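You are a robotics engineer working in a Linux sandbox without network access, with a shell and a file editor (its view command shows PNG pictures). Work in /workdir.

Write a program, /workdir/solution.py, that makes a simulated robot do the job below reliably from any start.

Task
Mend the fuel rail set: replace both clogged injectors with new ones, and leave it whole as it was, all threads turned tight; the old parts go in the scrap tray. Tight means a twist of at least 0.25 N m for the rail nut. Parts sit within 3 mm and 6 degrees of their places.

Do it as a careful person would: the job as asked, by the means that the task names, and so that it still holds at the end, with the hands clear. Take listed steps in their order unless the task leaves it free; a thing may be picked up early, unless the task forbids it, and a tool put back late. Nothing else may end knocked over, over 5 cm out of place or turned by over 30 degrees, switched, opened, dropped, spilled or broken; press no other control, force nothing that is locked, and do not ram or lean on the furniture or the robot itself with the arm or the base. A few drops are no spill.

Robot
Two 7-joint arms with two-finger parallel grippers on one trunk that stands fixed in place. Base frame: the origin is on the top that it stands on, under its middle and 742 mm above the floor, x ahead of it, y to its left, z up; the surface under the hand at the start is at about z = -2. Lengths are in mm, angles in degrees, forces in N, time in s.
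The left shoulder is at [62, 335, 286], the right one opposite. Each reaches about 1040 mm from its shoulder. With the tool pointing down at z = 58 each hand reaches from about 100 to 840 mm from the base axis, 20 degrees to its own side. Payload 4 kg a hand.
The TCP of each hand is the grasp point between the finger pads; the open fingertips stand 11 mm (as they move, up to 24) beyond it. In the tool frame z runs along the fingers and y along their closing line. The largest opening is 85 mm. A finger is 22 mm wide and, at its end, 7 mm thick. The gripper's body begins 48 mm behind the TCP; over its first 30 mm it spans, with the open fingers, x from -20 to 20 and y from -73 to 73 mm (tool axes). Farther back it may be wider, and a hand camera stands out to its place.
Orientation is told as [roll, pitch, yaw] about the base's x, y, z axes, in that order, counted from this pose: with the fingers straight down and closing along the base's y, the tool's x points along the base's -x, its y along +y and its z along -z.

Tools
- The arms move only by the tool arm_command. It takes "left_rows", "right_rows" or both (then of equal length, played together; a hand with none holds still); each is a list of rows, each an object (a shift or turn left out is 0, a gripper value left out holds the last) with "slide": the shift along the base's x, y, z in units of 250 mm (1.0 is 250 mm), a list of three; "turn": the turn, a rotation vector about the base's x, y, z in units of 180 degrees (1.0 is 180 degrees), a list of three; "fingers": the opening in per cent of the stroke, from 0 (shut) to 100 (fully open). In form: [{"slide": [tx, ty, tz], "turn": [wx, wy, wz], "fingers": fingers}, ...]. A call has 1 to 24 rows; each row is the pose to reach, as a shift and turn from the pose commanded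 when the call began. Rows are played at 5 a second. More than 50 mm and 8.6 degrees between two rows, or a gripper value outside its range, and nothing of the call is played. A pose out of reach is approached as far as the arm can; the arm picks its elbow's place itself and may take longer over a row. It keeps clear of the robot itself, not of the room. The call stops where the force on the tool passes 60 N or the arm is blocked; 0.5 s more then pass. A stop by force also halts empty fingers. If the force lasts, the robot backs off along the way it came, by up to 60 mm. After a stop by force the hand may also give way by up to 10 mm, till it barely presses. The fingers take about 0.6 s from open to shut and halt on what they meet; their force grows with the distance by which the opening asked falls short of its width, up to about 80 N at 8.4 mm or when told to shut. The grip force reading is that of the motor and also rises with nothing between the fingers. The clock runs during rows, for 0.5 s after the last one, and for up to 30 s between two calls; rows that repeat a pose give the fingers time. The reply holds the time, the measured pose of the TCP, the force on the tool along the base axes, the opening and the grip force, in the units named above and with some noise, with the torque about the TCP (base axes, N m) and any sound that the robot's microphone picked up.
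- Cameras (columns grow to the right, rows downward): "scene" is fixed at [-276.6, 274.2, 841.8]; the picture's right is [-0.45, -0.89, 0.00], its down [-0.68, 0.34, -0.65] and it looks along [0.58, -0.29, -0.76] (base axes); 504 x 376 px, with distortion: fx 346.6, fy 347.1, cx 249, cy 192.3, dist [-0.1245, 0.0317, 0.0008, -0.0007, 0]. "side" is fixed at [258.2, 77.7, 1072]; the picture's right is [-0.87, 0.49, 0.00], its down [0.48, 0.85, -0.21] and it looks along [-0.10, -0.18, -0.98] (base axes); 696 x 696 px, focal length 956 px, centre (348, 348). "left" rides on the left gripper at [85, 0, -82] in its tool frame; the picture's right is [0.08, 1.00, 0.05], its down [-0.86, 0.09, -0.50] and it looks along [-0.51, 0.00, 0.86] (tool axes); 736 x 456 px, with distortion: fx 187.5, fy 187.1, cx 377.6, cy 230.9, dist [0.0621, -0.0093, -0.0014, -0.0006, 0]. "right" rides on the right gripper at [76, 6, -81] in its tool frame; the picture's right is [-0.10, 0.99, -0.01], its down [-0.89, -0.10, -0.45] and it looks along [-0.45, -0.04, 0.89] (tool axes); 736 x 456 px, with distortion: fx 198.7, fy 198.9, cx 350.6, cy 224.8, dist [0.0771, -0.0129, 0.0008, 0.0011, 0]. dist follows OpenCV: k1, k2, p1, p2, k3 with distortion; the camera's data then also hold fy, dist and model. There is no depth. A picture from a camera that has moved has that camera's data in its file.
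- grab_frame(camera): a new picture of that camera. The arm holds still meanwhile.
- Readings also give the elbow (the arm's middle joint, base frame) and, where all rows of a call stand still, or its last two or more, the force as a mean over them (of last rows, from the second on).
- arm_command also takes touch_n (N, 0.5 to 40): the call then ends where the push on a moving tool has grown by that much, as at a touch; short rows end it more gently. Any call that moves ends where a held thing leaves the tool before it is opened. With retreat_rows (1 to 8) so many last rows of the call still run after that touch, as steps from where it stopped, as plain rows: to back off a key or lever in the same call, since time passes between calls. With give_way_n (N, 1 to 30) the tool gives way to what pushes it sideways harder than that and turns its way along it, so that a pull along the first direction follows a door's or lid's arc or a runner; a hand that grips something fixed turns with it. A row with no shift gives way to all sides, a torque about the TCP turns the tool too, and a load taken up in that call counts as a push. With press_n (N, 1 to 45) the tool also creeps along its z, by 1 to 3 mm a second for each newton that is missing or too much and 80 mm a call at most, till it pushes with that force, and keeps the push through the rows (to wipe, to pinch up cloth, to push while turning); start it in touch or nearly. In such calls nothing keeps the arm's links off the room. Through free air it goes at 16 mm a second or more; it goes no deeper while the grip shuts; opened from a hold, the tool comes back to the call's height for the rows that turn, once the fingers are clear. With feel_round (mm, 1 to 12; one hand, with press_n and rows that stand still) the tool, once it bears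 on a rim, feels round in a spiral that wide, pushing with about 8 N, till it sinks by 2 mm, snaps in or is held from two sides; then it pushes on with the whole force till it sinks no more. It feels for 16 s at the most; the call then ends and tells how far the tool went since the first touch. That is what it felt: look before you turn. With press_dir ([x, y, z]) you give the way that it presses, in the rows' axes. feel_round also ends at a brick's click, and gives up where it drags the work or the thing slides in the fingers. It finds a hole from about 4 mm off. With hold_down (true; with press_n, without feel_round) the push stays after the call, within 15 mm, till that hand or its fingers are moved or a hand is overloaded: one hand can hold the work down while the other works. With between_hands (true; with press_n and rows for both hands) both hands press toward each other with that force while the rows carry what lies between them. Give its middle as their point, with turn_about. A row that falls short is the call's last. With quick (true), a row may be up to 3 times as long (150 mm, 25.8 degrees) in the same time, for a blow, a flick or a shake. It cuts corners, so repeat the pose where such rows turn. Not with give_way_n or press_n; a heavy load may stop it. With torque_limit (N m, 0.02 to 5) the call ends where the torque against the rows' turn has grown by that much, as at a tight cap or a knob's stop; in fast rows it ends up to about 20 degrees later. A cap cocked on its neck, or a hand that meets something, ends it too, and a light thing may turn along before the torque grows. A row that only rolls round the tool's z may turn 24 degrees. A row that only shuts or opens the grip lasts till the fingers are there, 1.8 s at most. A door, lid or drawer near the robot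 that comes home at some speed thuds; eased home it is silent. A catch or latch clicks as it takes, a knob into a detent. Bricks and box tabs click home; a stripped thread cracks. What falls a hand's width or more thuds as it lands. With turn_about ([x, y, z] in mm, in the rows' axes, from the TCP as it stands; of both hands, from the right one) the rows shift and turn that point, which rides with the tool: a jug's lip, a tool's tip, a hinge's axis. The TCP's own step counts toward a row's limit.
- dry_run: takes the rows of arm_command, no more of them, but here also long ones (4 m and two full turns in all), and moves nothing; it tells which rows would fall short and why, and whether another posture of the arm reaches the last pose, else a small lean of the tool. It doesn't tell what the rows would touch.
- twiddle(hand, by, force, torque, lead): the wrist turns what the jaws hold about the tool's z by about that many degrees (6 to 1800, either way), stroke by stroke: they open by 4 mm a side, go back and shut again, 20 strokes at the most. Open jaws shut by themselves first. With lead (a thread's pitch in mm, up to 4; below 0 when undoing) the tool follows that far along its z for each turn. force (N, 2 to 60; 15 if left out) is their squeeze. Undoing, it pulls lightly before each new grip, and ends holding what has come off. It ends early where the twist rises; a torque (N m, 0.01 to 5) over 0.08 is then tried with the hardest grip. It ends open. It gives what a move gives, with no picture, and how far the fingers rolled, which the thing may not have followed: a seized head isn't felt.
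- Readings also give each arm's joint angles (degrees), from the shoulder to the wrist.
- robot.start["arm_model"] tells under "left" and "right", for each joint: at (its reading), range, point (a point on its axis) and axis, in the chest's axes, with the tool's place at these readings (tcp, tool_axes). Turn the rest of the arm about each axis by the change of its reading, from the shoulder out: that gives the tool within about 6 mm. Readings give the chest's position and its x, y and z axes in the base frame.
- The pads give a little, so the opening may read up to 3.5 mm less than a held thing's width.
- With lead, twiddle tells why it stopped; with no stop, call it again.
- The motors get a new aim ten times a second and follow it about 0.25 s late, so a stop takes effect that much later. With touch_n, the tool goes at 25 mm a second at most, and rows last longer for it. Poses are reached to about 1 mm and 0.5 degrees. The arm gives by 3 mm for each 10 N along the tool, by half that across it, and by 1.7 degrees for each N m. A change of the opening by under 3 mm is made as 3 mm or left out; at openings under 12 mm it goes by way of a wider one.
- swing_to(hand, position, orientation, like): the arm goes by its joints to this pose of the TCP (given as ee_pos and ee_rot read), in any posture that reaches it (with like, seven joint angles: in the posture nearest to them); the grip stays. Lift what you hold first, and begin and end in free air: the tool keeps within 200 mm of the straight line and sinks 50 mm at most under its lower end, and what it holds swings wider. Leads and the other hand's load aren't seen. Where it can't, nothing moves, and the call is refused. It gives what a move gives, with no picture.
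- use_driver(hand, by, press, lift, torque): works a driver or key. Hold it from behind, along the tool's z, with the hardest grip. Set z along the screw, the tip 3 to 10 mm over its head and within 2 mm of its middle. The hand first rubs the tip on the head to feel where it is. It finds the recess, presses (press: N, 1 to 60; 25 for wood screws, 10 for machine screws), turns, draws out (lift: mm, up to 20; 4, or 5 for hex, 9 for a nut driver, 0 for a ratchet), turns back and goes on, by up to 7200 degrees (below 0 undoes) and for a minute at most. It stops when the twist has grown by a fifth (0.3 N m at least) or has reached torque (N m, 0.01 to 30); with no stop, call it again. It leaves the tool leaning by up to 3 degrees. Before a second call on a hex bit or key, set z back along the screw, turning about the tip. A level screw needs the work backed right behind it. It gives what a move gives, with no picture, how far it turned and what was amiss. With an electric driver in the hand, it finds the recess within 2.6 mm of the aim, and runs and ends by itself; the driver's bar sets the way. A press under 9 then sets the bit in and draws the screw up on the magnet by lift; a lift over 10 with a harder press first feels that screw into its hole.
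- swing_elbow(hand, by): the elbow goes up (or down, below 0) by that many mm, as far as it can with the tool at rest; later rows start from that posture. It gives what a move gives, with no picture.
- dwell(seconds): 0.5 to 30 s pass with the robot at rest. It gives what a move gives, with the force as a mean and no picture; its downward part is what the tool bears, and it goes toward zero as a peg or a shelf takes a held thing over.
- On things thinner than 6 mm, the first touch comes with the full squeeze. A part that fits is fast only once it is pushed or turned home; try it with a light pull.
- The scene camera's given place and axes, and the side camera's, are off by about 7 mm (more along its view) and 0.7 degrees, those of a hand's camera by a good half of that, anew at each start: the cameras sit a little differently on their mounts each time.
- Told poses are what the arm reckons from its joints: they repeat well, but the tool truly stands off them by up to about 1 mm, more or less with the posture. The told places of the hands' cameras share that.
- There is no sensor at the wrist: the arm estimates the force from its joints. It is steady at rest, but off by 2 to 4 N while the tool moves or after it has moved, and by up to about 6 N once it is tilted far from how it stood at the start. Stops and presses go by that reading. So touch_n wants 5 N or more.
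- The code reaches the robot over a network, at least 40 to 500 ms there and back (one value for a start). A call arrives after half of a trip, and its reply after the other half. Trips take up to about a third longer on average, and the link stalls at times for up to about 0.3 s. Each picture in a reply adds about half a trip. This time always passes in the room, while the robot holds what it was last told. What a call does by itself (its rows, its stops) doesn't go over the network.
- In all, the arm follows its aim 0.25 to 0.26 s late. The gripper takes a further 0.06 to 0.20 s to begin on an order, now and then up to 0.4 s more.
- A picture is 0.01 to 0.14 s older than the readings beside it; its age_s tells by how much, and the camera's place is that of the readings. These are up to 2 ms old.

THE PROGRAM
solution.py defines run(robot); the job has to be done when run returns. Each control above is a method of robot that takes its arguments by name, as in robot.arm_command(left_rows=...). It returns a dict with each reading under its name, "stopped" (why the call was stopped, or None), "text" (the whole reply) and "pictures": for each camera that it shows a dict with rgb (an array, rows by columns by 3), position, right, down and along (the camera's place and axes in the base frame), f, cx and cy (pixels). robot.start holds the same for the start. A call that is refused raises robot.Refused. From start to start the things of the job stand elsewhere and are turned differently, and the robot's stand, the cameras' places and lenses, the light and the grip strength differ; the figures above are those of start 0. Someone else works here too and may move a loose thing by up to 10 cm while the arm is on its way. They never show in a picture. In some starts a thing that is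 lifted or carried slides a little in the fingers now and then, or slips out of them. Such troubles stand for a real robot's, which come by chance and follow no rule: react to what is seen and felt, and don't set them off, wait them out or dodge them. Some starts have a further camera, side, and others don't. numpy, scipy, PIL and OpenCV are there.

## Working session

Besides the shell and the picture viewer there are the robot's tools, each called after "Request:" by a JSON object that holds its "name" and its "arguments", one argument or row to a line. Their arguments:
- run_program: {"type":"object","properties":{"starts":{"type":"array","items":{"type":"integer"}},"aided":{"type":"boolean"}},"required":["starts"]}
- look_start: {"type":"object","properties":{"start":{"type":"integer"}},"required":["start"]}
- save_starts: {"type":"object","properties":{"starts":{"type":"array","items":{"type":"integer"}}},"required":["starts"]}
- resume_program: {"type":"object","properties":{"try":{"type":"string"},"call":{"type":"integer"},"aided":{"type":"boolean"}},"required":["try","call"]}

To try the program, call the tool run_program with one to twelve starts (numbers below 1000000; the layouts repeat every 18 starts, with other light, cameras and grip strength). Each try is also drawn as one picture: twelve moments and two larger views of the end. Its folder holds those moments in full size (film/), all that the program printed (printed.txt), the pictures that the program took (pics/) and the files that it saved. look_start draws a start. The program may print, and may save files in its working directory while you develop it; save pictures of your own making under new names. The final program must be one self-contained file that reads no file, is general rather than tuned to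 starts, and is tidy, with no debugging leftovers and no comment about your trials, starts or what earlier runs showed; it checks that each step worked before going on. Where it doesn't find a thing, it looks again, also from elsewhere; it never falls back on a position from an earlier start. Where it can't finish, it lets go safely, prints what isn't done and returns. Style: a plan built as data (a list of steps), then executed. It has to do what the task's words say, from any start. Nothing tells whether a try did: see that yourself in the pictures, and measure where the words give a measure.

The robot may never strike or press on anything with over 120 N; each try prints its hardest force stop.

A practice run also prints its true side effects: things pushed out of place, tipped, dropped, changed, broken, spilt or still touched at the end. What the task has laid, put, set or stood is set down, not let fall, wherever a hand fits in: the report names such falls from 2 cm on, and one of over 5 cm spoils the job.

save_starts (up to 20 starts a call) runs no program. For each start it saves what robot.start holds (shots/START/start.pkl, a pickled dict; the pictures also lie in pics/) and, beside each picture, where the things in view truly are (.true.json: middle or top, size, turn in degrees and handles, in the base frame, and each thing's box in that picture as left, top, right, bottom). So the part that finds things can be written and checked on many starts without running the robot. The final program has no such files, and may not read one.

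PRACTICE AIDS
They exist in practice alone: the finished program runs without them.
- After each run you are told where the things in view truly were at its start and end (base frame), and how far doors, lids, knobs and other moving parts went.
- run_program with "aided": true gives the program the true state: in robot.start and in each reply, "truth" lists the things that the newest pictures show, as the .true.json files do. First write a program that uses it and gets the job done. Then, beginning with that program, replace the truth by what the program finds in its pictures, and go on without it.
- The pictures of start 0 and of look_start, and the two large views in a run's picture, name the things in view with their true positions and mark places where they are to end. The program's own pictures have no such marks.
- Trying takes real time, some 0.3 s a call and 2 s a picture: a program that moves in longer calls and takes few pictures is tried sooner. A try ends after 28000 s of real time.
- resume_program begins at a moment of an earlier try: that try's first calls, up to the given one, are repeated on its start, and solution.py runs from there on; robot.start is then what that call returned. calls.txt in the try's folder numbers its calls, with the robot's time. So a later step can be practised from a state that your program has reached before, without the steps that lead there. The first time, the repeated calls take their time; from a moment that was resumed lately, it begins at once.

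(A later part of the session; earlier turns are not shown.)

View /workdir/v/a.jpg

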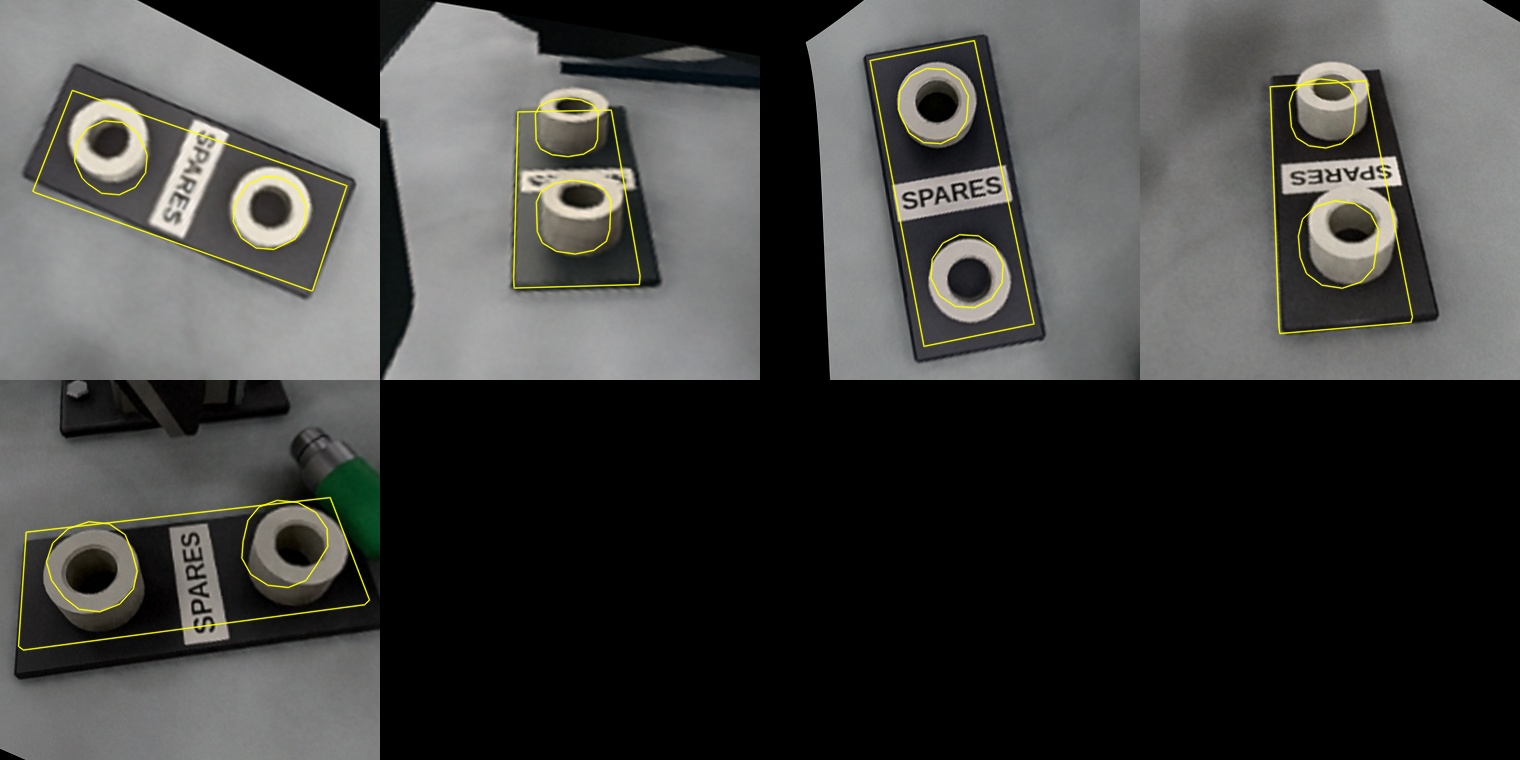

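```bash
cd /workdir && ls dev dev/src && wc -l dev/src/*
```

```text
dev:
ba.py
base.py
cal0.py
common.py
dbg.py
e1.py
e10.py
e11.py
e12.py
e13.py
e2.py
e3.py
e4.py
e5.py
e6.py
e7.py
e8.py
e9.py
kin0.py
lib.py
m0.py
m1.py
mk.sh
mont.py
src
st.py
t1.py
t2.py
t3.py
t4.py
truth.py
view.py

dev/src:
a_geometry.py
b_robot_model.py
c_views.py
d_parts.py
e_hands.py
f_finding.py
  149 dev/src/a_geometry.py
   60 dev/src/b_robot_model.py
  247 dev/src/c_views.py
   40 dev/src/d_parts.py
  198 dev/src/e_hands.py
  192 dev/src/f_finding.py
  886 total
```

```bash
cd /workdir/dev && cat src/a_geometry.py src/b_robot_model.py
```

```text
"""Mends the fuel rail set: nuts and rail off, clogged injectors out, new ones in, rail and nuts back on.

Lengths are in mm and angles in degrees. Part sizes are nominal; the set's own scale is measured.
"""
import copy
import functools
import itertools
from dataclasses import dataclass

import cv2
import numpy as np
from scipy.ndimage import map_coordinates
from scipy.optimize import least_squares
from scipy.spatial import ConvexHull
from scipy.spatial.transform import Rotation

# ---------------------------------------------------------------- geometry

X, Y, Z = np.eye(3)
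ORIGIN = np.zeros(3)
DOWN = np.diag([-1.0, 1.0, -1.0])


class Trouble(Exception):
    """A step has not worked."""


def norm(v):
    return np.linalg.norm(v, axis=-1)


def unit(v):
    return np.asarray(v, float) / np.maximum(norm(v), 1e-12)[..., None]


def turn(vector):
    """The rotation by a rotation vector in degrees."""
    return cv2.Rodrigues(np.radians(np.asarray(vector, float)))[0]


def turn_vector(axes):
    return Rotation.from_matrix(axes).as_rotvec(degrees=True)


def heading(v):
    return np.degrees(np.arctan2(v[1], v[0]))


def angle_between(a, b):
    return np.degrees(np.arccos(np.clip(unit(a) @ unit(b), -1, 1)))


def wrap(angle):
    return (angle + 180) % 360 - 180


def axes_from(z, x):
    """Axes with this z, and with x as near to the given one as can be."""
    z = unit(z)
    x = unit(x - z * (x @ z))
    return np.column_stack([x, np.cross(z, x), z])


@dataclass(frozen=True, eq=False)
class Pose:
    """A place and three axes (columns). Calling it maps points out of its frame."""
    at: np.ndarray
    axes: np.ndarray

    def __call__(self, points):
        return np.asarray(points, float) @ self.axes.T + self.at

    def __matmul__(self, other):
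        return Pose(self(other.at), self.axes @ other.axes)

    def place(self, parts, scale=1.0):
        return [self(part * scale) for part in parts]

    def local(self, points):
        return (np.asarray(points, float) - self.at) @ self.axes

    def inverse(self):
        return Pose(self.local(ORIGIN), self.axes.T)

    def moved(self, shift):
        return Pose(self.at + shift, self.axes)

    def turned(self, vector):
        return Pose(self.at, turn(vector) @ self.axes)

    def backed(self, distance):
        """Drawn back along its own z."""
        return self.moved(-distance * self.axes[:, 2])

    def way_to(self, other):
        """The shift and the rotation vector that lead to another pose."""
        return other.at - self.at, turn_vector(other.axes @ self.axes.T)

    def nudged(self, change):
        """Shifted by change[:3] and turned by change[3:6], both in its own axes."""
        return Pose(self(change[:3]), self.axes @ turn(change[3:6]))


def upright(at, yaw=0.0):
    return Pose(np.asarray(at, float), turn(Z * yaw))


def box(xs, ys, zs):
    return np.array(list(itertools.product(xs, ys, zs)), float)


def lathe(*rings, sides=24):
    """The vertices of rings (z, radius) round the z axis."""
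    a = np.arange(sides) * 2 * np.pi / sides
    return np.vstack([np.column_stack([r * np.cos(a), r * np.sin(a), np.full(sides, z)]) for z, r in rings])


def rod(start, end, radius):
    along = np.subtract(end, start, dtype=float)
    pose = Pose(np.asarray(start, float), axes_from(along, np.eye(3)[abs(along).argmin()]))
    return pose(lathe((0, radius), (norm(along), radius), sides=12))


def wireframe(parts, spacing):
    """Points along the edges and face diagonals of convex parts."""
    points = []
    for part in parts:
        edges = {edge for face in ConvexHull(part).simplices for edge in itertools.combinations(sorted(face), 2)}
        points += [part] + [np.linspace(part[a], part[b], int(norm(part[a] - part[b]) / spacing) + 2)[1:-1]
                            for a, b in edges]
    return np.vstack(points)


class Solid:
    """Convex parts, given by their vertices, to which distances can be measured."""

    def __init__(self, parts):
        self.parts = list(parts)
        faces = [np.unique(ConvexHull(part).equations.round(5), axis=0) for part in self.parts]
        self.firsts = np.cumsum([0] + [len(f) for f in faces[:-1]])
        self.faces = np.vstack(faces).astype(np.float32)

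    def distances(self, points):
        """The distance of each point, negative inside; off edges and corners it errs on the short side."""
        beyond = self.faces[:, :3] @ np.float32(points).T + self.faces[:, 3:]
        return np.min([faces.max(0) for faces in np.split(beyond, self.firsts[1:])], axis=0)

    def clearance(self, points):
        return float(self.distances(points).min())
# ---------------------------------------------------------------- the robot's shape

OPEN = 85.3
SHOULDER = np.array([60.0, 330.0, 285.6])
UPPER_ARM, FOREARM, HAND_LENGTH = 420.8, 314.4, 309.5
JOINTS_EASY = np.array([(-120, 120), (-60, 90), (-1, 1), (25, 134), (-100, 100), (28, 100), (-110, 110)])
JOINTS_POSSIBLE = np.array([(-165, 165), (-110, 120), (-2, 2), (10, 142), (-150, 150), (12, 113), (-150, 150)])
WRIST_PARTS = [lathe((-135, 40), (-350, 50), sides=12), box((30, 74), (-47, 47), (-170, -133)),
               box((30, 115), (-24, 24), (-128, -68))]
MAST_PARTS = [lathe((-15, 60), (135, 60)), box((-115, 0), (-36, 36), (85, 135)), rod((-20, 0, 100), (-100, 0, 750), 32)]


def fingertip(gap):
    """How far the fingertips stand beyond the TCP at this opening."""
    return np.sqrt(57.15 ** 2 - (gap / 2 - 5.4) ** 2) - 32.3


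def gripper_parts(gap):
    """The gripper as convex parts in the tool frame."""
    h, t = gap / 2, fingertip(gap)
    knuckle = box((-13.5, 13.5), (h + 21, h + 31), (t - 55, t - 46))
    hinge = box((-19.5, 19.5), (h + 1, h + 13), (t - 50, t - 39))
    finger = [box((-11, 11), (h, h + 7), (t - 38, t)),
              box((-7.5, 7.5), (h + 6, h + 14), (t - 42, t - 5)),
              np.vstack([knuckle, hinge * (0.7, 1, 1)]),
              np.vstack([knuckle, box((-13.5, 13.5), (50, 63 + h / 8), (-68 - h / 2, -60 - h / 2))]),
              np.vstack([hinge, box((-19.5, 19.5), (7, 19), (-83, -72))])]
    return finger + [part * (1, -1, 1) for part in finger] + [lathe((-60, 30), (-75, 40), (-135, 40), sides=12)]


@functools.lru_cache(maxsize=None)
def hand_points(gap):
    """Points all over the gripper, its camera and the wrist, in the tool frame."""
    return np.vstack([wireframe(gripper_parts(gap), 12), wireframe(WRIST_PARTS, 30)])


def joints_for(side, tool):
    """The joint angles that give a tool pose with the elbow up (side: 1 left, -1 right)."""
    wrist = tool.backed(HAND_LENGTH).at - SHOULDER * (1, side, 1)
    bend = np.arccos(np.clip((wrist @ wrist - UPPER_ARM ** 2 - FOREARM ** 2) / (2 * UPPER_ARM * FOREARM), -1, 1))
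    lean = np.arctan2(norm(wrist[:2]), wrist[2]) - np.arctan2(FOREARM * np.sin(bend), UPPER_ARM + FOREARM * np.cos(bend))
    m = (turn(Z * heading(wrist)) @ turn(Y * np.degrees(lean + bend))).T @ tool.axes * (-1, -1, 1)
    rest = [lean, 0, bend, side * np.arctan2(m[1, 2], m[0, 2]), np.arccos(np.clip(m[2, 2], -1, 1)),
            side * np.arctan2(m[2, 1], -m[2, 0])]
    return np.array([-side * heading(wrist), *np.degrees(rest)])


def tool_for(side, joints):
    """The inverse of joints_for."""
    upper = turn(Z * -side * joints[0]) @ turn(Y * joints[1])
    fore = upper @ turn(Y * joints[3])
    axes = fore @ turn(Z * side * joints[4]) @ turn(Y * joints[5]) @ turn(Z * (side * joints[6] + 180))
    wrist = SHOULDER * (1, side, 1) + UPPER_ARM * upper[:, 2] + FOREARM * fore[:, 2]
    return Pose(wrist + HAND_LENGTH * axes[:, 2], axes)


def strain(side, tool):
    """0 for an easy posture, 1 more for each joint that is close to its end, infinite out of reach."""
    shares = ((joints_for(side, tool)[:, None] - JOINTS_EASY) / (JOINTS_POSSIBLE - JOINTS_EASY)).max(1).clip(0)
    return np.inf if shares.max() > 1 else float(shares @ shares)
```

```bash
cd /workdir/dev && cat src/c_views.py src/d_parts.py
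```

```text
# ---------------------------------------------------------------- pictures

# A tint is a linear mix of r, g and b; a pixel has it where the mix passes a share of its brightness.
TINTS = {"green": ((-0.75, 1, -0.25), 0.5), "blue": ((-0.7, -0.3, 1), 0.5), "red": ((1, -0.8, -0.2), 0.9),
         "dark": ((-1 / 3, -1 / 3, -1 / 3), 0.0), "light": ((1 / 3, 1 / 3, 1 / 3), 0.0)}


def sample(image, pixels):
    """The image's values at these pixels, zero outside it."""
    return map_coordinates(image, [pixels[..., 1], pixels[..., 0]], order=1, output=np.float32)


def paint(canvas, pixels, value=1):
    """Fills the convex hull of the pixels."""
    if len(pixels) > 2:
        cv2.fillConvexPoly(canvas, cv2.convexHull(np.round(pixels * 8).astype(np.int32)), value, shift=3)
    return canvas


def camera_of(picture):
    return Pose(np.array(picture["position"], float),
                Rotation.from_matrix(np.column_stack([picture[k] for k in ("right", "down", "along")])).as_matrix())


class View:
    """A white-balanced picture with its camera. `clear` is 1 where no gripper is in the way."""

    def __init__(self, picture, camera):
        self.camera, self.tool = camera, None
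        self.focal = np.array([picture["f"], picture.get("fy", picture["f"])])
        self.centre = np.array([picture["cx"], picture["cy"]])
        self.dist = np.array(picture.get("dist", np.zeros(5)), float)
        rgb = np.asarray(picture["rgb"], np.float32)
        some = rgb[::4, ::4].reshape(-1, 3) + 1
        some = some[some.mean(1) > np.percentile(some.mean(1), 30)]
        some = some / some.mean(1, keepdims=True)
        greyish = some[np.ptp(some, axis=1) <= np.percentile(np.ptp(some, axis=1), 60)]
        self.rgb = rgb / np.median(greyish, axis=0)
        self.clear = np.ones(rgb.shape[:2], np.uint8)
        self.tints, self.masks = {}, {}

    def project(self, points):
        """The pixels of points; those far outside the lens's field are put well outside the picture."""
        c = self.camera.local(points)
        depth = np.maximum(c[..., 2], np.hypot(c[..., 0], c[..., 1]) / 12 + 1e-9)
        x, y = c[..., 0] / depth, c[..., 1] / depth
        k1, k2, p1, p2, k3 = self.dist
        r = x * x + y * y
        s = np.minimum(r, 5.0)
        gain = 1 + s * (k1 + s * (k2 + s * k3))
        bent = [x * gain + 2 * p1 * x * y + p2 * (r + 2 * x * x), y * gain + p1 * (r + 2 * y * y) + 2 * p2 * x * y]
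        return np.stack(bent, -1) * self.focal + self.centre

    def rays(self, pixels):
        flat = ((np.asarray(pixels, float) - self.centre) / self.focal).reshape(-1, 1, 2)
        flat = cv2.undistortPoints(flat, np.eye(3), self.dist)[:, 0]
        rays = unit(np.column_stack([flat, np.ones(len(flat))])) @ self.camera.axes.T
        return rays.reshape(np.shape(pixels)[:-1] + (3,))

    def hit(self, pixels, height):
        """Where the pixels' rays meet a level plane."""
        rays = self.rays(pixels)
        return self.camera.at + rays * ((height - self.camera.at[2]) / np.minimum(rays[..., 2:], -1e-3))

    def pixel_size(self, point):
        """About how many mm a pixel spans at this point."""
        return max(self.camera.local(point)[2], 1.0) / self.focal[0]

    def shows(self, points):
        return sample(self.clear, self.project(np.atleast_2d(points))) > 0.99

    def without(self, parts):
        """The same view, with what these parts cover left out."""
        covered = np.zeros_like(self.clear)
        for part in parts:
            points = wireframe([part], 40) if np.ptp(part, axis=0).max() > 150 else part
            paint(covered, self.project(points[unit(self.camera.local(points))[:, 2] > 0.2]))
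        view = copy.copy(self)
        view.clear = self.clear * (cv2.dilate(covered, np.ones((3, 3), np.uint8)) == 0)
        return view

    def tint(self, name):
        if name not in self.tints:
            self.tints[name] = cv2.GaussianBlur(self.rgb @ np.float32(TINTS[name][0]), (0, 0), 0.6)
        return self.tints[name]

    def mask(self, name):
        if name not in self.masks:
            self.masks[name] = self.tint(name) > 4 + TINTS[name][1] * self.tint("light")
        return self.masks[name] & self.clear


class Chart:
    """A grid of points on a level plane, on which several views can be compared."""

    def __init__(self, xs, ys, height, step):
        self.step = step
        self.points = np.stack(np.meshgrid(np.arange(*xs, step), np.arange(*ys, step), [height], indexing="ij"), -1)[:, :, 0]

    @classmethod
    def around(cls, point, reach, step):
        return cls((point[0] - reach, point[0] + reach), (point[1] - reach, point[1] + reach), point[2], step)

    def votes(self, views, mask_of):
        """For each point, the share of the views showing it whose mask holds there."""
        hits, seen = 0.0, 0.0
        for view in views:
            pixels = view.project(self.points)
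            hits, seen = hits + sample(mask_of(view), pixels), seen + sample(view.clear, pixels)
        return hits / np.maximum(seen, 1)

    def patches(self, mask, least, most=np.inf):
        """The points of each connected patch with an area (mm2) between the bounds, the largest first."""
        count, labels, stats, _ = cv2.connectedComponentsWithStats(mask.astype(np.uint8))
        areas = stats[:, cv2.CC_STAT_AREA] * self.step ** 2
        return [self.points[labels == k] for k in np.argsort(-areas) if k and least <= areas[k] <= most]


def rectangle(points):
    """The smallest level rectangle round points: its pose, with x along its longer side, and its size."""
    centre, size, yaw = cv2.minAreaRect(np.float32(points[:, :2]))
    return upright((*centre, points[0, 2]), yaw + 90 * (size[1] > size[0])), sorted(size, reverse=True)


def hidden(points, eye, cover):
    """Which points a convex part hides from an eye."""
    faces = ConvexHull(cover).equations
    at_eye, at_points = faces[:, :3] @ eye + faces[:, 3], points @ faces[:, :3].T + faces[:, 3]
    crossings = at_eye / (at_eye - at_points + 1e-12)
    enters = np.where(at_eye > at_points, crossings, 0).max(1)
    leaves = np.where(at_eye > at_points, np.inf, crossings).min(1)
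    return (enters < leaves) & (enters < 1 - 1 / norm(points - eye))


def outline(view, parts, covers=()):
    """Points along the outline of convex parts: weights over their vertices, and outward normals.

    Stretches within another part, or behind one of the covers, are left out.
    """
    def polygon(vertices):
        pixels = view.project(vertices)
        order = cv2.convexHull(pixels.astype(np.float32), returnPoints=False)[:, 0]
        sides = pixels[np.roll(order, -1)] - pixels[order]
        normals = unit(sides[:, ::-1] * (1, -1))
        return order, norm(sides), normals, (normals * pixels[order]).sum(1)

    vertices = np.vstack(parts)
    polygons = [polygon(part) for part in parts]
    weights, normals, owners, first = [], [], [], 0
    for k, (order, lengths, outward, _) in enumerate(polygons):
        ends = np.cumsum(lengths)
        along = np.linspace(0, ends[-1], int(np.clip(ends[-1] / 1.5, 16, 240)), endpoint=False) + 1e-6
        side = np.minimum(np.searchsorted(ends, along), len(order) - 1)
        rest = (ends[side] - along) / np.maximum(lengths[side], 1e-9)
        weight = np.zeros((len(along), len(vertices)))
        weight[np.arange(len(along)), first + order[side]] = rest
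        weight[np.arange(len(along)), first + np.roll(order, -1)[side]] += 1 - rest
        weights.append(weight)
        normals.append(outward[side])
        owners.append(np.full(len(along), k))
        first += len(parts[k])
    weights, normals, owners = np.vstack(weights), np.vstack(normals), np.concatenate(owners)
    points = weights @ vertices
    pixels = view.project(points)
    keep = (sample(view.clear, pixels + normals) > 0.99) & (sample(view.clear, pixels - normals) > 0.99)
    for k, (_, _, outward, offsets) in enumerate(polygons):
        keep &= (owners == k) | (((pixels + normals) @ outward.T - offsets).max(1) > 0.7)
    for cover in covers:
        keep &= ~hidden(points, view.camera.at, cover)
    return weights[keep], normals[keep]


def falls(view, tint, pixels, normals):
    """By how much a tint falls along the normals; "any" takes any change of colour, "line" a dark line."""
    def at(name, offset):
        return sample(view.tint(name), pixels + offset * normals)

    if tint == "line":
        return np.minimum(at("light", -1.8), at("light", 1.8)) - at("light", 0)
    if tint == "any":
        return np.sqrt(sum((at(name, -0.8) - at(name, 0.8)) ** 2 for name in ("light", "blue", "red")))
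    return at(tint, -0.8) - at(tint, 0.8)


def find_edges(view, tint, pixels, normals, reach):
    """Where the tint falls most steeply along each normal, within reach pixels, and by how much."""
    steps = np.arange(-reach, reach + 0.01, 0.25)
    fall = falls(view, tint, pixels[:, None] + normals[:, None] * steps[:, None], normals[:, None])
    peak = (fall * (1 - 0.3 * (steps / reach) ** 2)).argmax(1)
    strength = fall[np.arange(len(peak)), peak]
    weight = np.clip(fall - 0.6 * strength[:, None], 1e-9, None) * (abs(steps - steps[peak][:, None]) < 1.6)
    return pixels + normals * ((weight * steps).sum(1) / weight.sum(1))[:, None], strength


def align(views, shape, spreads, reaches=(6, 4, 3, 2.5, 2.5)):
    """Fits a shape's outlines to the edges in the views.

    shape(x) lists (tint, parts, covers); each x is expected within its spread of zero.
    Returns x and, for each outline, the share of it that then lies on an edge.
    """
    spreads = np.array(spreads, float)
    x = np.zeros(len(spreads))
    shares = np.zeros(len(shape(x)))
    for reach in reaches:
        shapes = [shape(x)] + [shape(x + step) for step in np.diag(spreads * 1e-3)]
        slopes, misses, strengths, owners = [], [], [], []
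        for (k, (tint, parts, covers)), view in itertools.product(enumerate(shapes[0]), views):
            weights, normals = outline(view, parts, covers)
            if len(weights) < 4:
                continue
            pixels = view.project(weights @ np.array([np.vstack(version[k][1]) for version in shapes]))
            edges, strength = find_edges(view, tint, pixels[0], normals, reach)
            slopes.append(((pixels[1:] - pixels[0]) * normals).sum(2).T * 1e3)
            misses.append(((edges - pixels[0]) * normals).sum(1))
            strengths.append(np.clip(strength / max(np.percentile(strength, 60), 8.0), 0, 1))
            owners += [k] * len(weights)
        if not slopes:
            break
        slopes, misses, strengths = np.vstack(slopes), np.concatenate(misses), np.concatenate(strengths)
        change = np.zeros(len(x))
        for slack in np.geomspace(reach / 2, reach / 6, 5):
            weighted = slopes.T * strengths ** 2 / (1 + ((misses - slopes @ change) / slack) ** 2)
            change = np.linalg.solve(weighted @ slopes + np.eye(len(x)), weighted @ misses - x / spreads)
        x = x + change * spreads
        on_edge = (abs(misses - slopes @ change) < 1.0) & (strengths > 0.35)
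        shares = np.bincount(owners, on_edge, len(shares)) / np.maximum(np.bincount(owners, None, len(shares)), 1)
    return x, shares


def overlap(views, tint, parts, covers=()):
    """How well the parts cover the patch of a tint where they are, from 0 to 1."""
    middle, both, either = np.vstack(parts).mean(0), 0, 1
    for view in views:
        pixels = view.project(np.vstack(parts))
        span = 1.4 * np.ptp(pixels, axis=0).max()
        corner = (pixels.min(0) + pixels.max(0) - span) / 2
        grid = corner + np.dstack(np.meshgrid(np.arange(96), np.arange(96))) * span / 96
        drawn = np.zeros((96, 96), np.uint8)
        for part in parts:
            paint(drawn, (view.project(part) - corner) * 96 / span)
        for cover in covers:
            if norm(cover.mean(0) - view.camera.at) < norm(middle - view.camera.at):
                paint(drawn, (view.project(cover) - corner) * 96 / span, 2)
        counted = (drawn < 2) & (sample(view.clear, grid) > 0.99)
        seen = sample(view.mask(tint), grid)[counted] > 0.5
        both, either = both + np.sum(seen & (drawn[counted] > 0)), either + np.sum(seen | (drawn[counted] > 0))
    return both / either
# ---------------------------------------------------------------- the parts' shapes

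# The manifold's frame: on the table between the studs, x along the row, y toward the plenum.
SEATS, STUDS = (-108, -36, 36, 108), (-158, 158)
SEAT_HEIGHT, RAIL_HEIGHT, NUT_HEIGHT, STUD_TOP = 45.4, 100.0, 131.0, 143.0
MANIFOLD = ([box((-172, 172), (-28, 28), (0, 43)), rod((-130, 103, 38), (125, 103, 38), 27),
             box((124, 130), (75, 131), (0, 68))]
            + [rod((x, 0, 43), (x, 0, 58), 14) for x in SEATS]
            + [rod((x, 26, 24), (x, 84, 40), 15) for x in SEATS]
            + [part + (x, 0, 0) for x in STUDS for part in (
                box((-22, 22), (-50, 50), (0, 4)), box((-6, 6), (-45, 45), (4, 8)),
                rod((0, 0, 43), (0, 0, 126), 10), rod((0, 0, 126), (0, 0, STUD_TOP), 3))])

# The rail, from the middle of its cups' rims.
RAIL_TUBE = box((-130, 130), (-11, 11), (13, 31))
RAIL_EARS = [part for x in STUDS for part in (box((0.82 * x, x), (-8, 8), (26, 31)),
                                              lathe((26, 11), (31, 11)) + (x, 0, 0))]
RAIL_CUPS = [lathe((0, 10), (13, 10)) + (x, 0, 0) for x in SEATS]
RAIL_VALVE = lathe((31, 6), (46, 6))
RAIL = [RAIL_TUBE, *RAIL_EARS, *RAIL_CUPS, RAIL_VALVE]

# A nut, from its underside.
NUT, NUT_RIM, NUT_HOLE = lathe((0, 12.5), (15, 12.5)), lathe((15, 11.8)), lathe((15, 4.1))

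# An injector, from the tip of its nozzle, with the connector toward -y.
CONNECTOR = Pose(46.0 * Z, turn(X * 23.5))
INJECTOR_BODY = [lathe((23, 9.9), (50.8, 9.9), (54, 7.5)), CONNECTOR(box((-6, 6), (-19.4, -6), (-4.6, 4.6)))]
INJECTOR_ENDS = [lathe((0.5, 5), (3, 6.5), (13.5, 6.5)), lathe((13.5, 8.9), (23, 8.9)),
                 lathe((54, 6.4), (61, 6.4), (64, 4.3))]
INJECTOR_RINGS = [lathe((7.8, 6.8)), lathe((59.5, 6.7))]
INJECTOR_SOCKET = [CONNECTOR(box((-5.5, 5.5), (-19.8, -18.8), (-4, 4)))]
INJECTOR = INJECTOR_BODY + INJECTOR_ENDS
BODY_MIDDLE = 39.0

# The spares holder, from the table under its middle.
HOLDER = [box((-56, 56), (-21, 21), (0, 4))] + [rod((x, 0, 4), (x, 0, 17), 13) for x in (-31, 31)]

# The leaflet's stand, from the middle of its front edge; x runs from -1 to 1 over its width.
LEAFLET = np.vstack([box((-1, 1), (-8, 215), (0,)), box((-1, 1), (150, 215), (297,))])
LEAFLET_LEAN, LEAFLET_WIDTH = 28.0, 430.0
```

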